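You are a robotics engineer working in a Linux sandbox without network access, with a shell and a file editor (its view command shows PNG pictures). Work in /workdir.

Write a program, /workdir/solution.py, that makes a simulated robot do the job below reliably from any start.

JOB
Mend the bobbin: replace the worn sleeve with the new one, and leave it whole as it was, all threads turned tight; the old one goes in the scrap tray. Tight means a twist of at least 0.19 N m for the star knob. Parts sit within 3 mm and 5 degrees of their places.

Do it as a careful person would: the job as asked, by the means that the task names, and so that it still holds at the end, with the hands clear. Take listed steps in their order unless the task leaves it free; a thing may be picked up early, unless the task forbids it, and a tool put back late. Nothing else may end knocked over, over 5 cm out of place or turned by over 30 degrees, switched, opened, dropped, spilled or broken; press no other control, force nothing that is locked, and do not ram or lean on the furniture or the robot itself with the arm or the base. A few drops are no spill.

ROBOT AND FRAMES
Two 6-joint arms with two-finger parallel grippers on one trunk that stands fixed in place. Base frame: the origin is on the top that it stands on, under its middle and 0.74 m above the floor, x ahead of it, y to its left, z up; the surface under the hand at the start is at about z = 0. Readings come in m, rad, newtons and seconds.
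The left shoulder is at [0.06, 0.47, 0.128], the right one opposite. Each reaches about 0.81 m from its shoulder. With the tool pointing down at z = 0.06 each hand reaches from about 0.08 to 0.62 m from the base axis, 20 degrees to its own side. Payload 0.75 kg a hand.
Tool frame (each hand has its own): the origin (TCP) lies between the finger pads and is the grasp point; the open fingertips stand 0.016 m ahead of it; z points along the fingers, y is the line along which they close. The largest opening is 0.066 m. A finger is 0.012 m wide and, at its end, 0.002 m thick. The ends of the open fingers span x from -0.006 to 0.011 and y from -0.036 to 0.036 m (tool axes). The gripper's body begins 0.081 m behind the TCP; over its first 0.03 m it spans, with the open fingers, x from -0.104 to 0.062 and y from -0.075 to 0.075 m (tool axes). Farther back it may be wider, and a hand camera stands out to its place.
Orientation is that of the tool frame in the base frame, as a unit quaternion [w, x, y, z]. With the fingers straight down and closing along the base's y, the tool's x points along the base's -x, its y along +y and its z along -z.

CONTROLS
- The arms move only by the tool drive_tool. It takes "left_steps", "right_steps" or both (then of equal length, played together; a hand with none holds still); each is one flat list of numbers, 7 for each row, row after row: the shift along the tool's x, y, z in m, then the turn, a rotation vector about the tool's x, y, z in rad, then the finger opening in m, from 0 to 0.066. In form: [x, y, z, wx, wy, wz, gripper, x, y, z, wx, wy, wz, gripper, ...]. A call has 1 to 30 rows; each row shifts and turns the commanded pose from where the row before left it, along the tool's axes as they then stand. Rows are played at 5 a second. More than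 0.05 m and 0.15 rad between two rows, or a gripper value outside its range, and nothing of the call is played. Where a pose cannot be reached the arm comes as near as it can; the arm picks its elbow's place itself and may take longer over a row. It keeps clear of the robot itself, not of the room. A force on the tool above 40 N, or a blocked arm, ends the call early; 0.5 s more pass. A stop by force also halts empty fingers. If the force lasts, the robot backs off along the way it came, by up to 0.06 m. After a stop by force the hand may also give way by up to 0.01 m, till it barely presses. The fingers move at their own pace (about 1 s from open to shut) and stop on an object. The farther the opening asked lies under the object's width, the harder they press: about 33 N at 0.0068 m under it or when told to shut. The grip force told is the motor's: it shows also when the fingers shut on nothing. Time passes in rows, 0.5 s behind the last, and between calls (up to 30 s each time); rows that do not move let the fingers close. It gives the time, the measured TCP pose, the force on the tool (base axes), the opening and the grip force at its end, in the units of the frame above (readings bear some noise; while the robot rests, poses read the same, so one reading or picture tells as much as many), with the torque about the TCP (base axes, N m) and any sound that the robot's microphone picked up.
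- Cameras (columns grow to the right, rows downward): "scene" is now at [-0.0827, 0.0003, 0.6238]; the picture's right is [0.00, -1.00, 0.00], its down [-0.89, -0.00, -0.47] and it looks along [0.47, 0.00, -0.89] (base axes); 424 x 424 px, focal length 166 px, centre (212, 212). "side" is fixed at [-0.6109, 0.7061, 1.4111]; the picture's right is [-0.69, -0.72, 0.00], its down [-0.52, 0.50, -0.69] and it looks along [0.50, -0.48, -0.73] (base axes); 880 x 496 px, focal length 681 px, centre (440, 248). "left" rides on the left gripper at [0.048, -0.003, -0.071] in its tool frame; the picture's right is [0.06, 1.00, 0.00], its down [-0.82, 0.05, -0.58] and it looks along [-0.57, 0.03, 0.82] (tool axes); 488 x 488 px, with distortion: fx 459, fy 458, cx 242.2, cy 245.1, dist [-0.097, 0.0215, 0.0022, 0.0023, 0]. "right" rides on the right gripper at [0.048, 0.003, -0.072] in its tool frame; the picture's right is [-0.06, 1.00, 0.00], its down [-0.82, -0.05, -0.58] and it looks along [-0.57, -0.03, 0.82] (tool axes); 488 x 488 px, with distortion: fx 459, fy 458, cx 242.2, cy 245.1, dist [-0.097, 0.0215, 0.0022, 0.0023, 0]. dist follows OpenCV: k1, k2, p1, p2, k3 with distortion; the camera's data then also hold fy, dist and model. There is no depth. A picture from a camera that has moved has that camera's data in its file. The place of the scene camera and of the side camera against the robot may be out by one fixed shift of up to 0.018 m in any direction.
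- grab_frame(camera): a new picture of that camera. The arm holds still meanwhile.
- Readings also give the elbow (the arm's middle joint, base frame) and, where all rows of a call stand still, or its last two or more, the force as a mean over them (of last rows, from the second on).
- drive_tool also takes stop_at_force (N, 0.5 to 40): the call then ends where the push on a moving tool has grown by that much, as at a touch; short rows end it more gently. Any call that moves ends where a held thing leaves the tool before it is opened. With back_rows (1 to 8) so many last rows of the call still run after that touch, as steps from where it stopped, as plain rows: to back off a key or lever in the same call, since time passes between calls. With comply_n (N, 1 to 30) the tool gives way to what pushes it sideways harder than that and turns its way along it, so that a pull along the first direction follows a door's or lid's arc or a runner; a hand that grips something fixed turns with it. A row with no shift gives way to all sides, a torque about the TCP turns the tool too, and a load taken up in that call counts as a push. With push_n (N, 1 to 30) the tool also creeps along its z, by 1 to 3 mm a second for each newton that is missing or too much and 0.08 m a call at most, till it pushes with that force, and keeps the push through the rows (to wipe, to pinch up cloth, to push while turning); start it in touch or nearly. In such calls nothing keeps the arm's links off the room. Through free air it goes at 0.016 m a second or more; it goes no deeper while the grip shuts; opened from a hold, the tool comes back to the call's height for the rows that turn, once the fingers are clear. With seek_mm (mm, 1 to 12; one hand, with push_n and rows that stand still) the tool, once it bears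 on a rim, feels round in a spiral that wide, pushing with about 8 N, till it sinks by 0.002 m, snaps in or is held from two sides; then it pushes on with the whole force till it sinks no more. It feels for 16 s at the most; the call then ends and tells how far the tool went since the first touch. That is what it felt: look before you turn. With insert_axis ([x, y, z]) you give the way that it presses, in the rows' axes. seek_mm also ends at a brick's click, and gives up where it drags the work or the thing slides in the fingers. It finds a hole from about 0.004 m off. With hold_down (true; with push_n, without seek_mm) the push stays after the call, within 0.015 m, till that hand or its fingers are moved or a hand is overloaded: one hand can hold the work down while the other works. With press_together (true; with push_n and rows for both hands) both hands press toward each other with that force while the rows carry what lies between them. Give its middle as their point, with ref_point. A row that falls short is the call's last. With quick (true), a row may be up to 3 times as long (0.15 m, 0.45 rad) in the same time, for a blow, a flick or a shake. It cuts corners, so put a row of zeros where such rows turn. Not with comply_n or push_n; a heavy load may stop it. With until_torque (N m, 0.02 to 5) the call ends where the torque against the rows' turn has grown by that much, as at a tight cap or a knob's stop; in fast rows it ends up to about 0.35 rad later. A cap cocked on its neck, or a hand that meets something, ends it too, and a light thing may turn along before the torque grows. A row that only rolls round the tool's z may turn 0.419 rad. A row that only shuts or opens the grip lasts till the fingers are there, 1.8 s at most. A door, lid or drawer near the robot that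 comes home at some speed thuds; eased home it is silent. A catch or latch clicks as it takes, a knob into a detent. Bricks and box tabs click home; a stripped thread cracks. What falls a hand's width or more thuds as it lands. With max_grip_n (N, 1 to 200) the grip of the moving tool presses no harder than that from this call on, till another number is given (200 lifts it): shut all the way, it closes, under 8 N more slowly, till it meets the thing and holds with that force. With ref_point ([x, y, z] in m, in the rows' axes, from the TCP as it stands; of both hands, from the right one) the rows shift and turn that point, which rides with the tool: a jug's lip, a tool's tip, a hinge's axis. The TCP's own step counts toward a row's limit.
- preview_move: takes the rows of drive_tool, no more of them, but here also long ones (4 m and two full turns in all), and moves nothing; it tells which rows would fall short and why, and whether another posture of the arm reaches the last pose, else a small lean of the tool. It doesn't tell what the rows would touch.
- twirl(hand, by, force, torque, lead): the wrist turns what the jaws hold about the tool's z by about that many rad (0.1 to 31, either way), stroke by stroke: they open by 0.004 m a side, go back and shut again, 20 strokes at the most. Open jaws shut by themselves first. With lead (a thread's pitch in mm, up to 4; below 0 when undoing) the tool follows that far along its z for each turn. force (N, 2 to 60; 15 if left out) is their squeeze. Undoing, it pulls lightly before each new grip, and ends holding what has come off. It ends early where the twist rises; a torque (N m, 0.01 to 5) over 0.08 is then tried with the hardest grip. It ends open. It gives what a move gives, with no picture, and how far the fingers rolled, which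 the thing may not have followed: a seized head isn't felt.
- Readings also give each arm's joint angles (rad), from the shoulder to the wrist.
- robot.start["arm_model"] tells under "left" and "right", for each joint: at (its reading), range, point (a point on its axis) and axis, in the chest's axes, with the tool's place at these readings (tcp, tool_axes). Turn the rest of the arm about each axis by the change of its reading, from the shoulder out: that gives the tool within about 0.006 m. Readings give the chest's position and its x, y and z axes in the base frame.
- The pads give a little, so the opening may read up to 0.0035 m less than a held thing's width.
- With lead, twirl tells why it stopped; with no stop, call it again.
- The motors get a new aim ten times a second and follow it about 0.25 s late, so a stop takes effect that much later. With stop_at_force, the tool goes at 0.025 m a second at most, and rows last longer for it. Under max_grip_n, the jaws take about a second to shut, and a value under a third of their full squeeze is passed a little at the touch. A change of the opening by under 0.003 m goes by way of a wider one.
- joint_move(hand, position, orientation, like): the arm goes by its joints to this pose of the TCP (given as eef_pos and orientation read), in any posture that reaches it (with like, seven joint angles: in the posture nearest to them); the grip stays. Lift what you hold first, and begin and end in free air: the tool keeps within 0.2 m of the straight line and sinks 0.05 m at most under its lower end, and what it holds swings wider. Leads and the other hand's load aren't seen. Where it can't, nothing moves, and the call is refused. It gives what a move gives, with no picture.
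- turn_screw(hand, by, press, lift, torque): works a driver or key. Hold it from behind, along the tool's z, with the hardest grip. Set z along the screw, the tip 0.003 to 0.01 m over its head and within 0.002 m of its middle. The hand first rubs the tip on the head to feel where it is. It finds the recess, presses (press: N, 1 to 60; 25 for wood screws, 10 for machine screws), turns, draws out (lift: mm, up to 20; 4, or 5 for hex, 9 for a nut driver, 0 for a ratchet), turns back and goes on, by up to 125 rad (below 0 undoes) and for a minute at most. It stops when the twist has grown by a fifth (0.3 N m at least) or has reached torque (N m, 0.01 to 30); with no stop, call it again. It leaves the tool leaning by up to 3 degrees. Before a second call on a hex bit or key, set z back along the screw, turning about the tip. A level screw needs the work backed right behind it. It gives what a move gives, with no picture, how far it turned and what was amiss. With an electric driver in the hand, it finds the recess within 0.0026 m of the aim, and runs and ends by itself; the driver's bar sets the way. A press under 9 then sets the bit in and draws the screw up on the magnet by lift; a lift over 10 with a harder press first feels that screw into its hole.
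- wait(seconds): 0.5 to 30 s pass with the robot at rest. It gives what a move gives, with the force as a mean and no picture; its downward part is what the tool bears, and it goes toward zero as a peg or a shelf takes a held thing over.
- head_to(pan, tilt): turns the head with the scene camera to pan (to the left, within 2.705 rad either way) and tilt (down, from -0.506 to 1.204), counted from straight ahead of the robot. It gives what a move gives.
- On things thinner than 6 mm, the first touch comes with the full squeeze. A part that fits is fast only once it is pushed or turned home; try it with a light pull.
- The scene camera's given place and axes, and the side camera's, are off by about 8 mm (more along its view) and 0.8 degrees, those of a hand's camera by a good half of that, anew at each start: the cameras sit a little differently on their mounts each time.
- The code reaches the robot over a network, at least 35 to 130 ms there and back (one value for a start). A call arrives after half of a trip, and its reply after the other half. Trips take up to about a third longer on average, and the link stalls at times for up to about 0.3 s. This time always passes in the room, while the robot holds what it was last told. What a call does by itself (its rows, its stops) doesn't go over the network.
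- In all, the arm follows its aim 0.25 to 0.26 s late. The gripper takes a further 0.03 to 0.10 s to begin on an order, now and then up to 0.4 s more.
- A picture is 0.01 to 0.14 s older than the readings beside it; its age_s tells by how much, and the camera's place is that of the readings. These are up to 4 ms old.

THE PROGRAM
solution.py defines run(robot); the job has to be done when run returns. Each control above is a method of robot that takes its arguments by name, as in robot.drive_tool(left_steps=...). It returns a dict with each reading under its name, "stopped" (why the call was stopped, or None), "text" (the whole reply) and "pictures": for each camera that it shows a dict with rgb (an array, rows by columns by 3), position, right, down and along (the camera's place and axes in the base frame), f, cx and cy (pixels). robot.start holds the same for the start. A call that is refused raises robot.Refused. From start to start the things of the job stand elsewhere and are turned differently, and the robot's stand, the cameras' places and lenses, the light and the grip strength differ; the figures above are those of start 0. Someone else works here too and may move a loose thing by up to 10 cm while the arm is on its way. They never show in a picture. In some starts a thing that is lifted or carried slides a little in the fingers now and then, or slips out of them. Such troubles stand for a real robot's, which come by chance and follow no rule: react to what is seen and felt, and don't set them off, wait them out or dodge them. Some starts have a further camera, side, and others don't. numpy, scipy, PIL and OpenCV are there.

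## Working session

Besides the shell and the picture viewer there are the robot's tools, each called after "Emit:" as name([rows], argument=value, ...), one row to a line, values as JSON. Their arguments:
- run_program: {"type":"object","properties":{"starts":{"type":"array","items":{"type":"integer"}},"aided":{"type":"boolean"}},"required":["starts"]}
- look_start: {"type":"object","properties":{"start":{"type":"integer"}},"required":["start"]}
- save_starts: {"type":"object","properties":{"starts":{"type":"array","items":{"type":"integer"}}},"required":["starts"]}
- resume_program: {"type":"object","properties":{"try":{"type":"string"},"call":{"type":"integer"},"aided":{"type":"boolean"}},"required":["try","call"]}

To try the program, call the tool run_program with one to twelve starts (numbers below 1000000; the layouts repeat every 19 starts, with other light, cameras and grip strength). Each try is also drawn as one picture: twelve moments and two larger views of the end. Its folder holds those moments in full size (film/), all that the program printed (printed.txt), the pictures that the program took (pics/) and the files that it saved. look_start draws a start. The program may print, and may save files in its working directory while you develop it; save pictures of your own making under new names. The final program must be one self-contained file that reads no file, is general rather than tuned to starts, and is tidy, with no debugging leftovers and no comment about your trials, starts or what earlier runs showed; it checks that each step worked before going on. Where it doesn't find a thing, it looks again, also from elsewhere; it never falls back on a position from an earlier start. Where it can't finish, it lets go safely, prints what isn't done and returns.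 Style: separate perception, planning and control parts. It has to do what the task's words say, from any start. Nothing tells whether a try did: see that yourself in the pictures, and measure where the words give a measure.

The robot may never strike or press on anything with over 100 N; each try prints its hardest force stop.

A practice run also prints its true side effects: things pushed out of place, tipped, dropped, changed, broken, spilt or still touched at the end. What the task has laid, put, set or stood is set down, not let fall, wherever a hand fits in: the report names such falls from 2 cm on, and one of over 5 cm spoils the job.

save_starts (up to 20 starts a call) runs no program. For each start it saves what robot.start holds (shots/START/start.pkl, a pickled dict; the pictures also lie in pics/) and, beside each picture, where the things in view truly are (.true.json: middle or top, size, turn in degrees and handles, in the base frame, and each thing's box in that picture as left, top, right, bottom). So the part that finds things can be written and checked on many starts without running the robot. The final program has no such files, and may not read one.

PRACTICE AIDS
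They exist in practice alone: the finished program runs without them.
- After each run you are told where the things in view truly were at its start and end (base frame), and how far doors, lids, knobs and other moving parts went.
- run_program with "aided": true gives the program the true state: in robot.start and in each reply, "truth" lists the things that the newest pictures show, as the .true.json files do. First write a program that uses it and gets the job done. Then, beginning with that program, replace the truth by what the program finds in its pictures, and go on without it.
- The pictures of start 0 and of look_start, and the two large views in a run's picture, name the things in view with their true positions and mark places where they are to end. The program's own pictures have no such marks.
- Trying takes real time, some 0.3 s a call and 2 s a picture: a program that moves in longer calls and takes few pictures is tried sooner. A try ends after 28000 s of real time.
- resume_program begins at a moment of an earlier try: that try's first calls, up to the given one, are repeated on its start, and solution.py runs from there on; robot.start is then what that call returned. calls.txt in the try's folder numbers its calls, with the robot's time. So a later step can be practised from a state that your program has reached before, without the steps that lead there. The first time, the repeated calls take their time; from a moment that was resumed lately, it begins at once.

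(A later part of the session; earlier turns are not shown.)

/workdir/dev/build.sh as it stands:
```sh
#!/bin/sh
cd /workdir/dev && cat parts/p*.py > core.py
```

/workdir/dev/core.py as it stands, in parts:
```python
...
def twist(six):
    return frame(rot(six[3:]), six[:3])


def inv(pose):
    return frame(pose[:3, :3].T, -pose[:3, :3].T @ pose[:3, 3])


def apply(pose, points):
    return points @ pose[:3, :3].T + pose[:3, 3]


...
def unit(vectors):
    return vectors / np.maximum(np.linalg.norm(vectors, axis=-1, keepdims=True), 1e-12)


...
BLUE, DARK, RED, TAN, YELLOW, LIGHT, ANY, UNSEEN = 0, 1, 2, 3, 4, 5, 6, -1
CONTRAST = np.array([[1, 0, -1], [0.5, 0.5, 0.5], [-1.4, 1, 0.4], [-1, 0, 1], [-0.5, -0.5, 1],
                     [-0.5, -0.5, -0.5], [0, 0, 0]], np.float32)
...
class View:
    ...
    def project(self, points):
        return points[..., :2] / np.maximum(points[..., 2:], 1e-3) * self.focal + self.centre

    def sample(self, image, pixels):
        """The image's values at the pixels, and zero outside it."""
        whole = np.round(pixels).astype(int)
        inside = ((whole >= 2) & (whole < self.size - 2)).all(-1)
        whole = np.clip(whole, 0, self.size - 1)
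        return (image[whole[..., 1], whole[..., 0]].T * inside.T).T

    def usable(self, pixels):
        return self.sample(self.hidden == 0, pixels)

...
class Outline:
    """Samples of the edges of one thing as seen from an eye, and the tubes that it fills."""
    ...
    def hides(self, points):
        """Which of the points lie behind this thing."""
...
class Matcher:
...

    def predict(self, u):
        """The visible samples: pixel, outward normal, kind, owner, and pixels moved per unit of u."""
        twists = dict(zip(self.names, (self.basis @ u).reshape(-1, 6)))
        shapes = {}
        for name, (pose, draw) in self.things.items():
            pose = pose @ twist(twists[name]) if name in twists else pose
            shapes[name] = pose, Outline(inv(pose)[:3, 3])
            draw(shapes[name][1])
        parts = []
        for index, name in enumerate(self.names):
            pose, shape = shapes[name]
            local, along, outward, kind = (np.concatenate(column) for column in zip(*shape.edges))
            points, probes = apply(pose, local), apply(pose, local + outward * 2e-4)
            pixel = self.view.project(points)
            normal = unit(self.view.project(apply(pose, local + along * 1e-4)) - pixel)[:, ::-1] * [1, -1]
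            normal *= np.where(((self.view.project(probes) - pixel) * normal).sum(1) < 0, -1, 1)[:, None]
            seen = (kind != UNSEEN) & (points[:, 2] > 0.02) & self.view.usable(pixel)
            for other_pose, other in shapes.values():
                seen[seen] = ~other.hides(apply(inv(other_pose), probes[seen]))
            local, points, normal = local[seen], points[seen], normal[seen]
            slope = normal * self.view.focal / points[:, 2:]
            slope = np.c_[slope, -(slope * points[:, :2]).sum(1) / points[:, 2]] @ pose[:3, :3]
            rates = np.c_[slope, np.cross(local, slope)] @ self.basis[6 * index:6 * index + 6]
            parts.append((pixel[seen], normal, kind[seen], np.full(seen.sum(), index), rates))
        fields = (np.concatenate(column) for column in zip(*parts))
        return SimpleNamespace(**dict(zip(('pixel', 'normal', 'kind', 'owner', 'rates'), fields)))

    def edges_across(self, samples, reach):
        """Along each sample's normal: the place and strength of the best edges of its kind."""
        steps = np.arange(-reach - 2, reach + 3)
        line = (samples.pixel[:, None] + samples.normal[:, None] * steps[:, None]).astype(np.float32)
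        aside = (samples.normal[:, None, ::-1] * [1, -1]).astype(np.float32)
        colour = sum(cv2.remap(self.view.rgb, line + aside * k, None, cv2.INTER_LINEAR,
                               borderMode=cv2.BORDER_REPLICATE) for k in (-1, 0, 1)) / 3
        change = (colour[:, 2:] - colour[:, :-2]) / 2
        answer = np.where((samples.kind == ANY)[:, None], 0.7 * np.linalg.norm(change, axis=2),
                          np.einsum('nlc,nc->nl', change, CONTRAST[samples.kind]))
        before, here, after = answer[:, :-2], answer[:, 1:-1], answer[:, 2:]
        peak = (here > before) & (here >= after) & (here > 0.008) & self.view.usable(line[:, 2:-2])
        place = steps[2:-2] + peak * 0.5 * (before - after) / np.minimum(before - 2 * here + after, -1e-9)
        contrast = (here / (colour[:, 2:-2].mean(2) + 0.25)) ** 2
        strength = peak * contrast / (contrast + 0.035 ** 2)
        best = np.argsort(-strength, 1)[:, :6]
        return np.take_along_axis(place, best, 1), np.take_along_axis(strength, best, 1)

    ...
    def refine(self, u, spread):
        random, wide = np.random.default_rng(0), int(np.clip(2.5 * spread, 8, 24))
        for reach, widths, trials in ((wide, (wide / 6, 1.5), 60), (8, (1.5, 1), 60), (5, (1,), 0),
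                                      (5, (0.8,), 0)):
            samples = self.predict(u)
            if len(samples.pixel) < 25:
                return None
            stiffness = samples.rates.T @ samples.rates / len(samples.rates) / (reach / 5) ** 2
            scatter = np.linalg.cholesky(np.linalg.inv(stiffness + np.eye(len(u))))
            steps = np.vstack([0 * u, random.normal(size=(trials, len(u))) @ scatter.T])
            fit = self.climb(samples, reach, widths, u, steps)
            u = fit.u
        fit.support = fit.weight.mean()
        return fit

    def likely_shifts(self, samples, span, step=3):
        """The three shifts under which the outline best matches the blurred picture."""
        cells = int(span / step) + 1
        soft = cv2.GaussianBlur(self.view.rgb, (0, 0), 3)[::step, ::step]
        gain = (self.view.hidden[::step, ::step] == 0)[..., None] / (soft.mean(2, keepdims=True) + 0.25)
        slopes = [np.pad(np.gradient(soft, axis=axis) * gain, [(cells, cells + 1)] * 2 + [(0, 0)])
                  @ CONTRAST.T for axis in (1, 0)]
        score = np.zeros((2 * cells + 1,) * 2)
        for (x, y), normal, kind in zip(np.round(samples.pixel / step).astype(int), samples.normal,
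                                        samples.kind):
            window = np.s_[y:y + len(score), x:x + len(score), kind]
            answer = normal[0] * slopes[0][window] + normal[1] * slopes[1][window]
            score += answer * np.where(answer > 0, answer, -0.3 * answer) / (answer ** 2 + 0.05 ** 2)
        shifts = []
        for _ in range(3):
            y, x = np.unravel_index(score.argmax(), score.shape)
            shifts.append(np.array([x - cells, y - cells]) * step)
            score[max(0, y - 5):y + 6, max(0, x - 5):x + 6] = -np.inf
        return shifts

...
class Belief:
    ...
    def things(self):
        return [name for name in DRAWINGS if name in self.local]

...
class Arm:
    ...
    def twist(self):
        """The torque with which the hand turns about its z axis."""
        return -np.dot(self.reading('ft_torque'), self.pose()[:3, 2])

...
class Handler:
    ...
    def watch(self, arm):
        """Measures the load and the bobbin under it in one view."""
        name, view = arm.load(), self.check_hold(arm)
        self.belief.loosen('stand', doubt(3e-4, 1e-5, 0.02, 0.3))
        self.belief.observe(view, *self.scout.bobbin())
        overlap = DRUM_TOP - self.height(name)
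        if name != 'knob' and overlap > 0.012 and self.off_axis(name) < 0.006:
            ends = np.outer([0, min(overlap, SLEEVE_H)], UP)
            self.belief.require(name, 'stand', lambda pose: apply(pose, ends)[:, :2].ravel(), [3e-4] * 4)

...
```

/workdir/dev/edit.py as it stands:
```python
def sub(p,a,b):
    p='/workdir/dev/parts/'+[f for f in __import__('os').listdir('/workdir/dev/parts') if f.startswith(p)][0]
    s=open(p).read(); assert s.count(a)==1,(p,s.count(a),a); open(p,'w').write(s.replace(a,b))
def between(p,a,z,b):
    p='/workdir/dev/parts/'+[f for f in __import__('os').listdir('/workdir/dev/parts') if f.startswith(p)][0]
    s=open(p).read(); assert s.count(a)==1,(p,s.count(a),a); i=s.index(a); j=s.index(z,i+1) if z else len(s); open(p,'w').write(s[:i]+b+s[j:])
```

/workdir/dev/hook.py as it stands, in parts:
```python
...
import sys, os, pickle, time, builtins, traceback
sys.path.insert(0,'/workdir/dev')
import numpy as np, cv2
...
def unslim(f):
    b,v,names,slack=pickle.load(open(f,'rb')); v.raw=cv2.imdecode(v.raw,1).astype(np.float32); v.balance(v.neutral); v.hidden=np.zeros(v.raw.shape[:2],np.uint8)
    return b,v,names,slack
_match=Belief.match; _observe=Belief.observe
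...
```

View /workdir/pics/m.png

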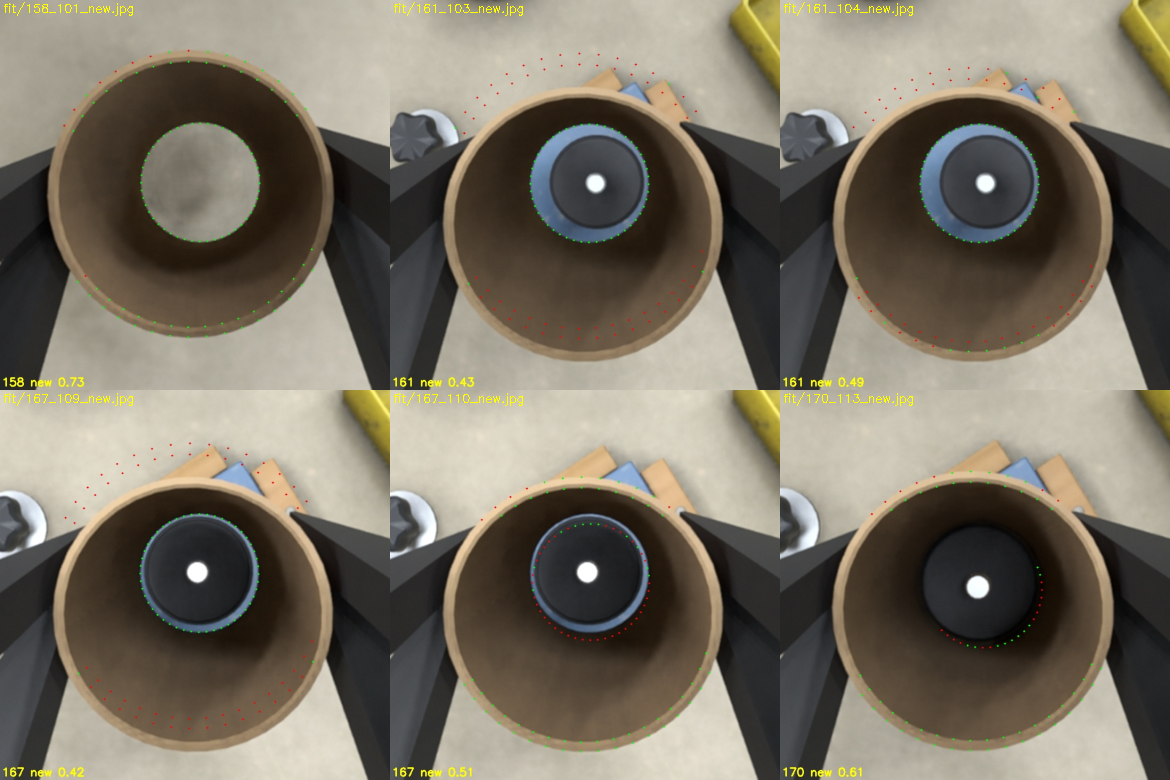

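```bash
cd /workdir; cat dev/cal6.py; cp -r dev/parts dev/parts_v1; cp dev/core.py dev/core_v1.py; cat > /tmp/e.py <<'EOF'
import sys; sys.path.insert(0,'/workdir/dev')
from edit import *
between('p1','    def predict(self, u):','    def edges_across','''    def predict(self, u):
        """The visible samples, with how their points and their edges in the picture move per unit of u."""
        twists = dict(zip(self.names, (self.basis @ u).reshape(-1, 6)))
        shapes = {}
        for name, (pose, draw) in self.things.items():
            pose = pose @ twist(twists[name]) if name in twists else pose
            shapes[name] = pose, Outline(inv(pose)[:3, 3])
            draw(shapes[name][1])
        parts = []
        for index, name in enumerate(self.names):
            pose, shape = shapes[name]
            local, along, outward, kind = (np.concatenate(column) for column in zip(*shape.edges))
            points, probes = apply(pose, local), apply(pose, local + outward * 2e-4)
            pixel = self.view.project(points)
            normal = unit(self.view.project(apply(pose, local + along * 1e-4)) - pixel)[:, ::-1] * [1, -1]
            normal *= np.where(((self.view.project(probes) - pixel) * normal).sum(1) < 0, -1, 1)[:, None]
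            seen = (kind != UNSEEN) & (points[:, 2] > 0.02) & self.view.usable(pixel)
            for other_pose, other in shapes.values():
                seen[seen] = ~other.hides(apply(inv(other_pose), probes[seen]))
            local, points, normal = local[seen], points[seen], normal[seen]
            basis = self.basis[6 * index:6 * index + 6].T
            motion = (basis[:, :3] + np.cross(basis[:, 3:], local[:, None])) @ pose[:3, :3].T
            slope = normal * self.view.focal / points[:, 2:]
            slope = np.c_[slope, -(slope * points[:, :2]).sum(1) / points[:, 2]]
            parts.append((points, motion, pixel[seen], normal, kind[seen], np.full(seen.sum(), index),
                          np.einsum('nuc,nc->nu', motion, slope)))
        fields = (np.concatenate(column) for column in zip(*parts))
        return SimpleNamespace(**dict(zip(('point', 'motion', 'pixel', 'normal', 'kind', 'owner', 'rates'), fields)))

    @staticmethod
    def answer(change, kind):
        """How well changes of colour suit these kinds of edge."""
        return (change * CONTRAST[kind]).sum(-1) + (kind == ANY) * 0.7 * np.linalg.norm(change, axis=-1)

    @staticmethod
    def scatter(rates, pixels):
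        """A factor for random steps that keep within the prior and move the edges by about so many pixels."""
        stiffness = rates.T @ rates / len(rates) / pixels ** 2
        return np.linalg.cholesky(np.linalg.inv(stiffness + np.eye(len(stiffness)))).T

''')
sub('p1','''        change = (colour[:, 2:] - colour[:, :-2]) / 2
        answer = np.where((samples.kind == ANY)[:, None], 0.7 * np.linalg.norm(change, axis=2),
                          np.einsum('nlc,nc->nl', change, CONTRAST[samples.kind]))
''','''        answer = self.answer((colour[:, 2:] - colour[:, :-2]) / 2, samples.kind[:, None])
''')
sub('p1','''            stiffness = samples.rates.T @ samples.rates / len(samples.rates) / (reach / 5) ** 2
            scatter = np.linalg.cholesky(np.linalg.inv(stiffness + np.eye(len(u))))
            steps = np.vstack([0 * u, random.normal(size=(trials, len(u))) @ scatter.T])
''','''            steps = np.vstack([0 * u, random.normal(size=(trials, len(u))) @ self.scatter(samples.rates, reach / 5)])
''')
between('p1','    def likely_shifts',None,'''    def likely_starts(self, samples, spread):
        """Draws from the prior and breeds the draws that best suit the blurred picture. Gives three unlike ones."""
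        random, few = np.random.default_rng(0), np.s_[::len(samples.pixel) // 110 + 1]
        point, motion, normal, kind = samples.point[few], samples.motion[few], samples.normal[few], samples.kind[few]
        draws = 1.25 * random.normal(size=(int(np.clip(60 * spread, 300, 4000)), self.basis.shape[1]))
        for blur in (5, 3.5, 2.5, 2):
            soft = cv2.GaussianBlur(self.view.rgb, (0, 0), blur * min(1, 0.25 + spread / 30))
            gain = blur * (self.view.hidden == 0)[..., None] / (soft.mean(2, keepdims=True) + 0.25)
            pixels = self.view.project(point + np.tensordot(draws, motion, (1, 1)))
            change = sum(self.view.sample(np.gradient(soft, axis=1 - k) * gain, pixels) * normal[:, k:k + 1]
                         for k in (0, 1))
            answer = self.answer(change, kind)
            score = (answer * np.where(answer > 0, answer, -0.3 * answer) / (answer ** 2 + 0.05 ** 2)).sum(1)
            draws = draws[np.argsort((draws ** 2).sum(1) - score)[:300]]
            elite, edges = [], draws @ samples.rates[few].T
            while len(draws) and len(elite) < 16:
                elite.append(draws[0])
                unlike = np.abs(edges - edges[0]).mean(1) > 3
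                draws, edges = draws[unlike], edges[unlike]
            steps = random.normal(size=(30, len(elite), len(elite[0]))) @ self.scatter(samples.rates, 0.6 * blur)
            draws = np.vstack([elite, *(elite + steps)])
        return elite[:3]

    def fit(self):
        start = np.zeros(self.basis.shape[1])
        samples = self.predict(start)
        if len(samples.pixel) < 25:
            return None
        spread = np.percentile(np.linalg.norm(samples.rates, axis=1), 80)
        starts = [start] + (self.likely_starts(samples, spread) if spread > 4 else [])
        return max(filter(None, (self.refine(u, spread) for u in starts)), key=lambda fit: fit.merit, default=None)


''')
EOF
python3 /tmp/e.py; dev/build.sh; cat > dev/t_fit.py <<'EOF'
import sys,glob,time,pickle; sys.path.insert(0,'/workdir/dev')
import hook; from hook import *
import core_v1
fs=sorted(f for a in sys.argv[1:] for f in glob.glob(a))
for f in fs:
    b,v,names,slack=unslim(f); t0=time.time(); new=hook._match(b,v,names,slack); t1=time.time()
    M=core.Matcher; core.Matcher=core_v1.Matcher; old=hook._match(b,v,names,slack); core.Matcher=M
    if not new or not old: print(f,new and new.support,old and old.support); continue
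    d=(new.evidence[2]-old.evidence[2])[:6]
    flag='<<<' if old.merit>new.merit+2 else '+++' if new.merit>old.merit+2 else ''
    print(f.split('/')[-1],f'new {new.support:.2f} {new.merit:.1f} old {old.support:.2f} {old.merit:.1f} d {(d[:3]*1e3).round(1)} {np.degrees(d[3:]).round(1)} {t1-t0:.2f}s',flag)
EOF
export OMP_NUM_THREADS=1 OPENBLAS_NUM_THREADS=1; python3 dev/t_fit.py 'runs/016_start0/fit/*.pkl' > /tmp/o.txt; grep -E "<<<|\+\+\+" /tmp/o.txt; head -12 /tmp/o.txt; awk '{for(i=1;i<=NF;i++) if($i ~ /^[0-9.]+s$/) s+=$i} END{print NR, s}' /tmp/o.txt
```

```text
import sys; sys.path.insert(0,'/workdir/dev')
from hook import *
import hook, glob
fs=[f for c in (139,141,144,146,150) for f in glob.glob(f'runs/010_start0/fit/{c}_*stand.pkl')]
D=[unslim(f) for f in fs]
P=dict(cr=0.0293,cz=0.030,cz2=0.025,dr=0.025,dz=0.116,tr=0.023,tz=0.119,sr=0.005,sz=0.131,pr=0.004,pz=0.133,px=0.0509,py=0.0661,ph=0.0115)
def mk(P):
    def draw(shape):
        shape.rectangle(P['px'],P['py'],P['ph'], 1, BLUE, 26)
        shape.ring(P['cr'], P['cz'], 1, ANY, ANY, 40)
        shape.sides(P['dr'], COLLAR_TOP, P['dz'], DARK, 22)
        ray=circle(40); bevel=unit(ray*(P['tz']-P['dz'])+UP*(P['dr']-P['tr']))
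        shape.corner(ray*P['dr']+UP*P['dz'],np.cross(UP,ray),ray,bevel,DARK)
        shape.corner(ray*P['tr']+UP*P['tz'],np.cross(UP,ray),bevel,UP,DARK)
        shape.sides(P['sr'], DRUM_TOP, P['sz'], ANY, 6)
        shape.ring(P['pr'],P['pz'],1,ANY,ANY,20)
        shape.tube(P['cr'], COLLAR_TOP - 0.005, COLLAR_TOP-2e-4)
        shape.tube(P['dr'], COLLAR_TOP, P['dz'])
        shape.tube(P['tr'], P['dz'], P['tz'])
        shape.tube(P['pr'], DRUM_TOP, P['pz']-1e-4)
    return draw
def fitall(P):
    core.DRAWINGS['stand']=mk(P); out=[]
    for b,v,names,slack in D:
        out.append(hook._match(b,v,names,doubt(0.001,0.001,0.4,0.4)))
    return out
def score(P): return sum(f.weight.sum() for f in fitall(P))
best=score(P); print(best)
for step in (5e-4,2.5e-4,1e-4):
  for it in range(2):
    for k in P:
        if k in('cz2',): continue
        for s in (1,-1):
            while True:
                Q=dict(P); Q[k]+=s*step; sc=score(Q)
                if sc>best+0.05: P,best=Q,sc
                else: break
    print(step,best,{k:round(v,4) for k,v in P.items()},flush=True)
F=fitall(P); print([round(f.support,2) for f in F])
cv2.imwrite('pics/m.png',np.hstack([overlay(d[1],f,'',1.5)[:,140:560] for d,f in zip(D,F)]))
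016_005_stand.pkl new 0.87 76.6 old 0.88 74.4 d [ 0. -0.  0.] [-0.  0.  0.] 0.16s +++
048_023_stand+knob+worn.pkl new 0.69 146.8 old 0.68 144.6 d [-0. -0.  0.] [-0.   0.1 -0. ] 0.28s +++
074_031_stand+knob+worn.pkl new 0.65 144.6 old 0.64 142.3 d [-0. -0.  0.] [-0.  0. -0.] 0.30s +++
081_033_stand+knob+worn.pkl new 0.66 146.4 old 0.64 142.3 d [-0.  -0.   0.1] [-0.1  0.1 -0. ] 0.31s +++
128_071_worn.pkl new 0.75 51.5 old 0.77 49.0 d [-0.4 -0.3  0. ] [-0.2  0.3  0. ] 0.18s +++
161_104_new.pkl new 0.72 75.2 old 0.50 53.7 d [ 0.1  0.1 -0.7] [-1.1  1.5 -0. ] 0.22s +++
163_107_new.pkl new 0.71 74.9 old 0.50 53.5 d [ 0.2  0.1 -0.9] [-0.8  1.8 -0. ] 0.21s +++
167_110_new.pkl new 0.68 71.7 old 0.50 52.9 d [-2.6 -2.6  0.7] [-1.9  1.9  0. ] 0.24s +++
170_112_new.pkl new 0.61 46.1 old 0.60 42.9 d [ 1.8  1.6 -0.1] [ 1.1 -1.3  0. ] 0.18s +++
170_113_new.pkl new 0.58 44.1 old 0.61 50.0 d [-2.1 -1.7  0.2] [-1.2  1.5 -0. ] 0.22s <<<
006_001_left.pkl new 0.93 91.8 old 0.93 91.9 d [-0.  0.  0.] [ 0. -0. -0.] 0.16s 
008_002_left.pkl new 0.89 87.6 old 0.89 87.6 d [ 0. -0. -0.] [-0.  0. -0.] 0.12s 
013_003_right.pkl new 0.90 93.2 old 0.90 93.2 d [-0. -0.  0.] [0. 0. 0.] 0.14s 
015_004_right.pkl new 0.93 95.6 old 0.93 95.6 d [-0. -0. -0.] [-0.  0. -0.] 0.12s 
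016_005_stand.pkl new 0.87 76.6 old 0.88 74.4 d [ 0. -0.  0.] [-0.  0.  0.] 0.16s +++
016_006_tray.pkl new 0.78 80.4 old 0.78 80.4 d [-0.1 -0.   0.1] [-0. -0.  0.] 0.17s 
016_007_new.pkl new 0.80 129.8 old 0.80 128.9 d [-0.   0.   0.1] [-0.  0.  0.] 0.17s 
019_008_stand+knob+worn.pkl new 0.73 176.8 old 0.73 176.7 d [ 0.  0. -0.] [-0.  0.  0.] 0.38s 
019_009_stand+knob+worn.pkl new 0.73 177.3 old 0.72 176.5 d [ 0. -0. -0.] [-0.  0. -0.] 0.37s 
022_010_stand+knob+worn.pkl new 0.74 192.3 old 0.74 192.3 d [ 0.  0. -0.] [ 0. -0.  0.] 0.29s 
022_011_stand+knob+worn.pkl new 0.76 197.3 old 0.76 197.2 d [-0.  0.  0.] [ 0.  0. -0.] 0.30s 
025_012_stand+knob+worn.pkl new 0.70 165.7 old 0.70 165.7 d [ 0. -0. -0.] [-0.  0. -0.] 0.05s 
176 33.83
```

```bash
cd /workdir; cat > /tmp/e.py <<'EOF'
import sys; sys.path.insert(0,'/workdir/dev')
from edit import *
sub('p6',"overlap > 0.012 and","overlap > 0.006 and")
EOF
python3 /tmp/e.py; dev/build.sh
```

```text
(no output)
```

Emit:
run_program(starts=[1,2,3,4,5,6], aided=true)

```text
start 1: the program ran to its end; ended at 639 s after 315 calls; force stops 0; side effects: none; picture: runs/017_start1/film.png
truly, at the start (base frame, m): new sleeve middle [0.103, -0.019, 0.044], turned -13.0 degrees; star knob middle [0.265, 0.02, 0.135], turned -90.0 degrees; worn sleeve middle [0.265, 0.02, 0.074], turned -90.0 degrees; drum scrap top [0.265, 0.25, 0.004], turned -87.0 degrees; bobbin stand middle [0.265, 0.02, 0.067], turned -90.0 degrees; scrap tray middle [0.265, 0.25, 0.018], turned -87.0 degrees; leaflet middle [0.371, -0.333, 0.133], turned -90.0 degrees
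truly, at the end (base frame, m): new sleeve middle [0.265, 0.02, 0.074], turned -122.0 degrees; star knob middle [0.265, 0.02, 0.135], turned 118.0 degrees; worn sleeve middle [0.265, 0.25, 0.048], turned -62.0 degrees; drum scrap top [0.265, 0.25, 0.004], turned -87.0 degrees; leaflet middle [0.371, -0.333, 0.133], turned -90.0 degrees; scrap tray middle [0.265, 0.25, 0.018], turned -87.0 degrees
  step 01_survey_the_table call 0 t=0
  step 02_unscrew_the_star_knob call 15 t=33.6
  step 03_put_the_star_knob_aside call 83 t=190.3
  step 04_put_the_worn_sleeve_in_the_tray call 92 t=207.2
  step 05_fit_the_new_sleeve call 127 t=261.8
[call 174 t=374.6] Could not fit the new sleeve this time: the new sleeve catches on the bobbin
  step 06_fit_the_new_sleeve call 176 t=376.4
  step 07_put_the_star_knob_back call 201 t=413.1
  step 08_tighten_the_star_knob call 238 t=489.6
[call 315 t=639.4] END done

start 2: the program ran to its end; ended at 625 s after 315 calls; force stops 0; side effects: none; picture: runs/017_start2/film.png
truly, at the start (base frame, m): new sleeve middle [0.162, -0.132, 0.044], turned -165.0 degrees; star knob middle [0.265, -0.03, 0.135], turned -90.0 degrees; worn sleeve middle [0.265, -0.03, 0.074], turned -90.0 degrees; drum scrap top [0.265, 0.2, 0.004], turned -87.0 degrees; bobbin stand middle [0.265, -0.03, 0.067], turned -90.0 degrees; scrap tray middle [0.265, 0.2, 0.018], turned -87.0 degrees; leaflet middle [0.414, -0.406, 0.133], turned -81.0 degrees
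truly, at the end (base frame, m): new sleeve middle [0.265, -0.029, 0.074], turned -153.0 degrees; star knob middle [0.265, -0.029, 0.135], turned 49.0 degrees; worn sleeve middle [0.264, 0.199, 0.048], turned -130.0 degrees; drum scrap top [0.265, 0.2, 0.004], turned -87.0 degrees; leaflet middle [0.414, -0.406, 0.133], turned -81.0 degrees; scrap tray middle [0.265, 0.2, 0.018], turned -87.0 degrees
  step 01_survey_the_table call 0 t=0
  step 02_unscrew_the_star_knob call 17 t=32.3
  step 03_put_the_star_knob_aside call 83 t=188.1
  step 04_put_the_worn_sleeve_in_the_tray call 93 t=208.8
  step 05_fit_the_new_sleeve call 145 t=327.3
  step 06_put_the_star_knob_back call 182 t=395.4
[call 209 t=437.1] Could not put the star knob back this time: the star knob catches on the bobbin
  step 07_put_the_star_knob_back call 211 t=438.9
[call 228 t=458.6] Could not put the star knob back this time: the star knob catches on the bobbin
  step 08_put_the_star_knob_back call 230 t=460.4
  step 09_tighten_the_star_knob call 246 t=480.7
[call 315 t=625.2] END done

start 3: the program ran to its end; ended at 815 s after 289 calls; force stops 0; side effects: none; picture: runs/017_start3/film.png
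truly, at the start (base frame, m): new sleeve middle [0.2, -0.256, 0.044], turned 153.0 degrees; star knob middle [0.165, -0.08, 0.135], turned -90.0 degrees; worn sleeve middle [0.165, -0.08, 0.074], turned -90.0 degrees; drum scrap top [0.165, 0.15, 0.004], turned -87.0 degrees; leaflet middle [0.431, -0.399, 0.133], turned -88.0 degrees; bobbin stand middle [0.165, -0.08, 0.067], turned -90.0 degrees; leaflet middle [0.409, 0.83, 0.133], turned -90.0 degrees
truly, at the end (base frame, m): new sleeve middle [0.091, -0.212, 0.044], turned -84.0 degrees; star knob middle [0.313, -0.08, 0.016], turned -162.0 degrees; worn sleeve middle [0.179, 0.15, 0.031], turned -84.0 degrees; drum scrap top [0.181, 0.149, 0.004], turned -84.0 degrees; leaflet middle [0.431, -0.399, 0.133], turned -88.0 degrees
  step 01_survey_the_table call 0 t=0
  step 02_unscrew_the_star_knob call 15 t=25.2
  step 03_put_the_star_knob_aside call 92 t=204.4
  step 04_put_the_worn_sleeve_in_the_tray call 102 t=228.9
[call 140 t=305.4] Could not put the worn sleeve in the tray this time: the worn sleeve slipped out of the fingers
  step 05_find_the_worn_sleeve call 143 t=312.8
  step 06_put_the_worn_sleeve_in_the_tray call 201 t=523.0
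[call 218 t=565.7] Could not put the worn sleeve in the tray this time: the scrap tray is not where it was
  step 07_find_the_scrap_tray call 220 t=568.1
  step 08_put_the_worn_sleeve_in_the_tray call 224 t=587.3
[call 229 t=607.5] Could not put the worn sleeve in the tray this time: the scrap tray is not where it was
  step 09_find_the_scrap_tray call 231 t=609.9
  step 10_put_the_worn_sleeve_in_the_tray call 235 t=630.0
[call 240 t=649.4] Could not put the worn sleeve in the tray this time: the scrap tray is not where it was
  step 11_find_the_scrap_tray call 242 t=651.6
  step 12_put_the_worn_sleeve_in_the_tray call 246 t=670.4
[call 251 t=688.7] Could not put the worn sleeve in the tray this time: the scrap tray is not where it was
  step 13_find_the_scrap_tray call 253 t=690.6
  step 14_put_the_worn_sleeve_in_the_tray call 257 t=708.4
[call 262 t=727.4] Could not put the worn sleeve in the tray this time: the scrap tray is not where it was
  step 15_find_the_scrap_tray call 264 t=729.4
  step 16_put_the_worn_sleeve_in_the_tray call 268 t=748.5
[call 273 t=768.1] Could not put the worn sleeve in the tray this time: the scrap tray is not where it was
[call 289 t=815.0] END ['find the scrap tray', 'put the worn sleeve in the tray', 'fit the new sleeve', 'put the star knob back', 'tighten the star knob']

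start 4: the program ran to its end; ended at 551 s after 294 calls; force stops 0; side effects: none; picture: runs/017_start4/film.png
truly, at the start (base frame, m): new sleeve middle [0.11, -0.242, 0.044], turned 4.0 degrees; star knob middle [0.165, -0.08, 0.135], turned -90.0 degrees; worn sleeve middle [0.165, -0.08, 0.074], turned -90.0 degrees; drum scrap top [0.165, 0.15, 0.004], turned -87.0 degrees; leaflet middle [0.462, -0.403, 0.133], turned -90.0 degrees; bobbin stand middle [0.165, -0.08, 0.067], turned -90.0 degrees; leaflet middle [0.409, 0.83, 0.133], turned -90.0 degrees
truly, at the end (base frame, m): new sleeve middle [0.164, -0.079, 0.074], turned -47.0 degrees; star knob middle [0.164, -0.079, 0.135], turned -97.0 degrees; worn sleeve middle [0.165, 0.15, 0.048], turned -140.0 degrees; drum scrap top [0.165, 0.15, 0.004], turned -87.0 degrees; leaflet middle [0.462, -0.403, 0.133], turned -90.0 degrees
  step 01_survey_the_table call 0 t=0
  step 02_unscrew_the_star_knob call 13 t=17.0
  step 03_put_the_star_knob_aside call 81 t=167.4
  step 04_put_the_worn_sleeve_in_the_tray call 91 t=190.8
  step 05_fit_the_new_sleeve call 134 t=275.2
  step 06_put_the_star_knob_back call 170 t=338.3
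[call 203 t=385.5] Could not put the star knob back this time: the star knob catches on the bobbin
  step 07_put_the_star_knob_back call 205 t=387.2
  step 08_tighten_the_star_knob call 224 t=411.2
[call 294 t=550.9] END done

start 5: the program ran to its end; ended at 533 s after 261 calls; force stops 0; side effects: none; picture: runs/017_start5/film.png
truly, at the start (base frame, m): new sleeve middle [0.14, -0.119, 0.044], turned -136.0 degrees; star knob middle [0.215, 0.07, 0.135], turned -90.0 degrees; worn sleeve middle [0.215, 0.07, 0.074], turned -90.0 degrees; drum scrap top [0.215, 0.3, 0.004], turned -87.0 degrees; leaflet middle [0.35, -0.312, 0.133], turned -85.0 degrees; scrap tray middle [0.215, 0.3, 0.018], turned -87.0 degrees; bobbin stand middle [0.215, 0.07, 0.067], turned -90.0 degrees
truly, at the end (base frame, m): new sleeve middle [0.215, 0.07, 0.074], turned -110.0 degrees; star knob middle [0.215, 0.07, 0.135], turned 103.0 degrees; worn sleeve middle [0.215, 0.308, 0.048], turned -89.0 degrees; drum scrap top [0.215, 0.3, 0.004], turned -87.0 degrees; leaflet middle [0.35, -0.312, 0.133], turned -85.0 degrees; scrap tray middle [0.215, 0.3, 0.018], turned -87.0 degrees
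  step 01_survey_the_table call 0 t=0
  step 02_unscrew_the_star_knob call 14 t=20.0
  step 03_put_the_star_knob_aside call 82 t=175.7
  step 04_put_the_worn_sleeve_in_the_tray call 91 t=191.7
  step 05_fit_the_new_sleeve call 125 t=246.4
  step 06_put_the_star_knob_back call 167 t=334.1
  step 07_tighten_the_star_knob call 197 t=399.7
[call 261 t=533.3] END done

start 6: the program ran to its end; ended at 617 s after 307 calls; force stops 0; side effects: none; picture: runs/017_start6/film.png
truly, at the start (base frame, m): new sleeve middle [0.218, -0.195, 0.044], turned 130.0 degrees; star knob middle [0.215, -0.03, 0.135], turned -90.0 degrees; worn sleeve middle [0.215, -0.03, 0.074], turned -90.0 degrees; drum scrap top [0.215, 0.2, 0.004], turned -87.0 degrees; bobbin stand middle [0.215, -0.03, 0.067], turned -90.0 degrees; scrap tray middle [0.215, 0.2, 0.018], turned -87.0 degrees; leaflet middle [0.421, -0.427, 0.133], turned -84.0 degrees
truly, at the end (base frame, m): new sleeve middle [0.215, -0.03, 0.074], turned -119.0 degrees; star knob middle [0.215, -0.03, 0.135], turned 88.0 degrees; worn sleeve middle [0.215, 0.199, 0.048], turned -128.0 degrees; drum scrap top [0.215, 0.2, 0.004], turned -87.0 degrees; leaflet middle [0.421, -0.427, 0.133], turned -84.0 degrees; scrap tray middle [0.215, 0.2, 0.018], turned -87.0 degrees
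  step 01_survey_the_table call 0 t=0
  step 02_unscrew_the_star_knob call 17 t=35.6
  step 03_put_the_star_knob_aside call 90 t=195.6
  step 04_put_the_worn_sleeve_in_the_tray call 99 t=211.9
  step 05_fit_the_new_sleeve call 145 t=316.1
[call 149 t=334.8] Could not fit the new sleeve this time: the new sleeve is not where it was
  step 06_find_the_new_sleeve call 152 t=339.9
  step 07_fit_the_new_sleeve call 157 t=356.0
  step 08_put_the_star_knob_back call 192 t=414.6
  step 09_tighten_the_star_knob call 228 t=467.3
[call 307 t=617.3] END done
```

```bash
cd /workdir; cat > dev/sh.sh <<'EOF'
#!/bin/sh
# usage: sh.sh run firstcall lastcall
awk -v a=$2 -v z=$3 '/^\[[0-9]+\]/{n=substr($1,2,length($1)-2)+0} /^   fit /{n=$3+0} n>=a && n<=z' /workdir/runs/$1/log.txt | grep -v -E "lead \[|^  File|^    [a-z~^]|^Traceback|^ +[~^]+$|^$|--> park" | sed -E 's/ [0-9.]+s$//; s/ +/ /g' | cut -c1-${4:-230}
EOF
chmod +x dev/sh.sh; dev/sh.sh 017_start3 134 150; dev/sh.sh 017_start3 150 222 | grep -E "^(-->|<--|!!!|===)|worn: |tray" | cut -c1-170 | head -90
```

```text
[134] t=300.7 left rows 15 sum [-70.2 15.4 129.9] roll 0.09 g 0.0 -> [0.2011, 0.1646, 0.1232] j7 0.991 F [0.8, -1.3, 2.8] T [0.25, 0.11, -0.11] op 0.0535 6.5 
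 fit left 135 worn 0.76 n=113 each [0.76] |u| 0.1 [ 0. 0. -0.][-0. -0. -0.]
 fit left 135 worn 0.76 n=113 each [0.76] |u| 0.0 [ 0. 0. -0.][-0. -0. -0.]
 worn: [0.1986 0.1571 0.0999] tilt 0.40 yaw -40 | in left: [-34.6 -1.1 58.5] ax [ 0.511 0.017 -0.86 ] | true [0.197, 0.157, 0.102] tilt 1 yaw -128.0
 fit left 136 tray 0.31 n=51 each [0.31] |u| 1.5 [ 0.8 -5.7 -1. ][-0. -0.2 -1. ]
 fit left 136 tray 0.37 n=51 each [0.37] |u| 0.9 [-1.7 -5.9 -1.2][ 0.1 -0.1 -1.3]
 tray: [0.1954 0.1516 0.017 ] tilt 0.06 yaw 2 | true [0.165, 0.15, 0.018] tilt 0 yaw -87.0
--> set_down left [0.195 0.152 0.004]
 fit left 137 worn 0.77 n=113 each [0.77] |u| 0.0 [ 0. 0. -0.][ 0. -0. -0.]
 fit left 137 worn 0.77 n=113 each [0.77] |u| 0.0 [ 0. 0. -0.][ 0. -0. -0.]
 worn: [0.1987 0.1568 0.1004] tilt 0.35 yaw -40 | in left: [-34.6 -1.1 58.5] ax [ 0.511 0.017 -0.86 ] | true [0.197, 0.157, 0.102] tilt 1 yaw -128.0
[138] t=304.1 left rows 7 sum [-14.5 -8.6 39.7] roll 0.01 g 0.0 -> [0.1945, 0.1561, 0.0824] j7 0.944 F [-0.6, -1.3, 5.4] T [0.13, 0.13, -0.13] op 0.0537 7.5 
[139] t=305.4 left rows 3 sum [-5.2 2.7 -0.6] roll -0.02 g 0.0 -> [0.1979, 0.1585, 0.0796] j7 0.944 F [-1.5, -1.5, 3.8] T [0.03, 0.12, -0.11] op 0.0537 7.1 
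 fit left 140 worn 0.08 n=114 each [0.08] |u| 0.5 [ 0.5 0.6 -0.2][ 0.6 -0.5 -0. ]
 fit left 140 worn 0.21 n=120 each [0.21] |u| 2.0 [3.7 8.3 5.9][ 9. -5.6 -0.2]
 worn: [0.1958 0.1514 0.057 ] tilt 0.14 yaw -40 | in left: [-34.6 -1.1 58.5] ax [ 0.511 0.017 -0.86 ] | true [0.202, 0.152, 0.064] tilt 34 yaw -127.0
 NOT SEEN
 fit left 140 worn 0.08 n=114 each [0.08] |u| 0.5 [ 0.5 0.6 -0.2][ 0.6 -0.5 -0. ]
 fit left 140 worn 0.19 n=126 each [0.19] |u| 1.3 [ 4.8 -1.3 -12.7][ 5.9 -10.3 -0.2]
 worn: [0.1958 0.1514 0.057 ] tilt 0.14 yaw -40 | in left: [-34.6 -1.1 58.5] ax [ 0.511 0.017 -0.86 ] | true [0.202, 0.152, 0.064] tilt 34 yaw -127.0
 NOT SEEN
core.Trouble: the worn sleeve slipped out of the fingers
=== end 04_put_the_worn_sleeve_in_the_tray cpu 9.3
!!! Could not put the worn sleeve in the tray this time: the worn sleeve slipped out of the fingers
--> recover 
[141] t=307.9 left rows 3 sum [0. 0. 0.] roll 0.00 g 0.066 {'max_grip_n': 25} -> [0.1999, 0.1599, 0.0789] j7 0.951 F [-1.4, -0.1, 2.8] T [0.09, 0.21, -0.04] op 0.0656 0.0 
[142] t=311.5 left rows 15 sum [ 55.6 9.7 -115. ] roll -0.03 g 0.066 -> [0.2039, 0.1615, 0.1957] j7 1.126 F [0.0, -0.4, -4.6] T [-0.09, -0.22, 0.07] op 0.0656 0.0 
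[143] t=312.8 right rows 3 sum [0. 0. 0.] roll 0.00 g 0.066 {'max_grip_n': 25} -> [0.2554, -0.4684, 0.3304] j7 0.035 F [0.1, 0.3, -0.2] T [0.04, -0.01, 0.01] op 0.0655 0.1 
=== checkpoint 05_find_the_worn_sleeve at call 143 t=312.8
--> find worn
--> fell_back worn
<-- fell_back = False
--> travel [0.26 0.47 0.328]
[144] t=319.5 left rows 30 sum [ -42.1 301.2 -168.6] roll 0.18 g 0.066 -> [0.2554, 0.4773, 0.3344] j7 0.047 F [5.4, -0.7, 4.0] T [-0.11, -0.27, -0.05] op 0.0656 0.0 
[145] t=320.9 left rows 4 sum [0. 0. 0.] roll 0.00 g 0.066 -> [0.255, 0.4774, 0.3342] j7 0.047 F [5.1, 0.4, 4.2] T [-0.08, -0.2, -0.06] op 0.0656 0.1 
--> inspect worn 
--> travel [0.27 0.146 0.19 ]
[147] t=327.9 left rows 30 sum [ -74.7 -277.5 117.3] roll 0.04 g 0.066 -> [0.3002, 0.2036, 0.2185] j7 0.742 F [-6.4, 6.8, -2.9] T [0.18, 0.04, -0.07] op 0.0656 0.0 
[148] t=330.3 left rows 9 sum [ 11.5 -51.7 38.1] roll -0.02 g 0.066 -> [0.2735, 0.154, 0.1863] j7 0.866 F [-6.3, 5.8, -1.9] T [0.23, 0.09, -0.09] op 0.0656 0.2 
<-- inspect = False
--> inspect worn 
--> travel [0.26 0.47 0.328]
[150] t=337.2 left rows 30 sum [ 35.8 290.4 -141.8] roll 0.00 g 0.066 -> [0.2838, 0.4381, 0.3214] j7 0.166 F [5.5, -1.6, 4.1] T [-0.09, -0.08, -0.01] op 0.0656 0.1 
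--> travel [ 0.247 -0.043 0.19 ]
<-- inspect = False
--> inspect worn 
--> travel [ 0.26 -0.47 0.328]
--> travel [-0.08 0.559 0.19 ]
--> identify worn [-0.086 0.534 0. ]
<-- identify = False
<-- inspect = False
--> inspect worn 
--> travel [0.196 0.151 0.19 ]
<-- inspect = False
--> inspect worn 
--> travel [0.26 0.19 0.19]
<-- inspect = False
--> inspect worn 
--> travel [0.1 0.19 0.19]
<-- inspect = False
--> inspect worn 
--> travel [0.26 0.03 0.19]
<-- inspect = False
--> inspect worn 
--> travel [0.1 0.03 0.19]
<-- inspect = False
--> inspect worn 
--> travel [0.26 0.35 0.19]
<-- inspect = False
--> inspect worn 
--> travel [0.1 0.35 0.19]
<-- inspect = False
--> inspect worn 
--> travel [0.42 0.19 0.19]
<-- inspect = False
--> inspect worn 
--> travel [0.42 0.03 0.19]
<-- inspect = False
--> inspect worn 
--> travel [0.26 0.47 0.328]
--> travel [ 0.26 -0.13 0.19]
<-- inspect = False
--> inspect worn 
--> travel [ 0.1 -0.13 0.19]
<-- inspect = False
--> inspect worn 
--> travel [ 0.26 -0.47 0.328]
--> travel [0.42 0.35 0.19]
<-- inspect = False
--> inspect worn 
--> travel [0.26 0.47 0.328]
--> travel [ 0.42 -0.13 0.19]
<-- inspect = False
--> inspect worn 
--> travel [ 0.26 -0.29 0.19]
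--> identify worn [ 0.169 -0.244 0. ]
 worn: [ 0.1993 -0.2562 0.0434] tilt 0.80 yaw 0 | true [0.179, 0.15, 0.031] tilt 90 yaw -83.0
<-- identify = True
<-- inspect = True
=== end 05_find_the_worn_sleeve cpu 8.0
=== checkpoint 06_put_the_worn_sleeve_in_the_tray at call 201 t=523.0
--> fetch worn tray 0.004 (0.05, 0)
--> take right worn [0. 0. 0.07]
--> travel [ 0.2 -0.257 0.144]
 worn: [ 0.2019 -0.2554 0.0435] tilt 0.63 yaw 0 | true [0.179, 0.15, 0.031] tilt 90 yaw -83.0
 worn: [ 0.2023 -0.2557 0.0434] tilt 0.59 yaw 0 | true [0.179, 0.15, 0.031] tilt 90 yaw -83.0
 worn: [ 0.2032 -0.2554 0.0443] tilt 0.46 yaw 0 | true [0.179, 0.15, 0.031] tilt 90 yaw -83.0
 worn: [ 0.2035 -0.2536 0.0443] tilt 0.49 yaw 0 | in right: [-33.5 0.3 59.2] ax [ 0.52 0.004 -0.854] | true [0.179, 0.15, 0.031] tilt 90 yaw -83.0
 worn: [ 0.203 -0.2537 0.0745] tilt 0.73 yaw 0 | in right: [-33.5 0.3 59.2] ax [ 0.52 0.004 -0.854] | true [0.179, 0.15, 0.031] tilt 90 yaw -83.0
--> carry right [0.195 0.152 0.003] (0.05, 0) ('tray',)
--> draw_off right
--> travel [0.193 0.151 0.121]
 worn: [0.1911 0.1553 0.1031] tilt 1.32 yaw 61 | in right: [-30.2 1. 50.7] ax [ 0.542 -0.009 -0.841] | true [0.179, 0.151, 0.031] tilt 90 yaw -84.0
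 fit right 218 tray none
 fit right 218 tray none
 tray: [0.1949 0.1525 0.017 ] tilt 0.07 yaw 2 | true [0.181, 0.149, 0.018] tilt 0 yaw -84.0
core.Trouble: the scrap tray is not where it was
=== end 06_put_the_worn_sleeve_in_the_tray cpu 6.5
!!! Could not put the worn sleeve in the tray this time: the scrap tray is not where it was
--> recover 
 worn: [0.1911 0.1553 0.1031] tilt 1.31 yaw 61 | in right: [-30.2 1. 50.7] ax [ 0.541 -0.009 -0.841] | true [0.179, 0.151, 0.031] tilt 90 yaw -84.0
=== checkpoint 07_find_the_scrap_tray at call 220 t=568.1
--> find tray
--> travel [ 0.26 -0.47 0.328]
```

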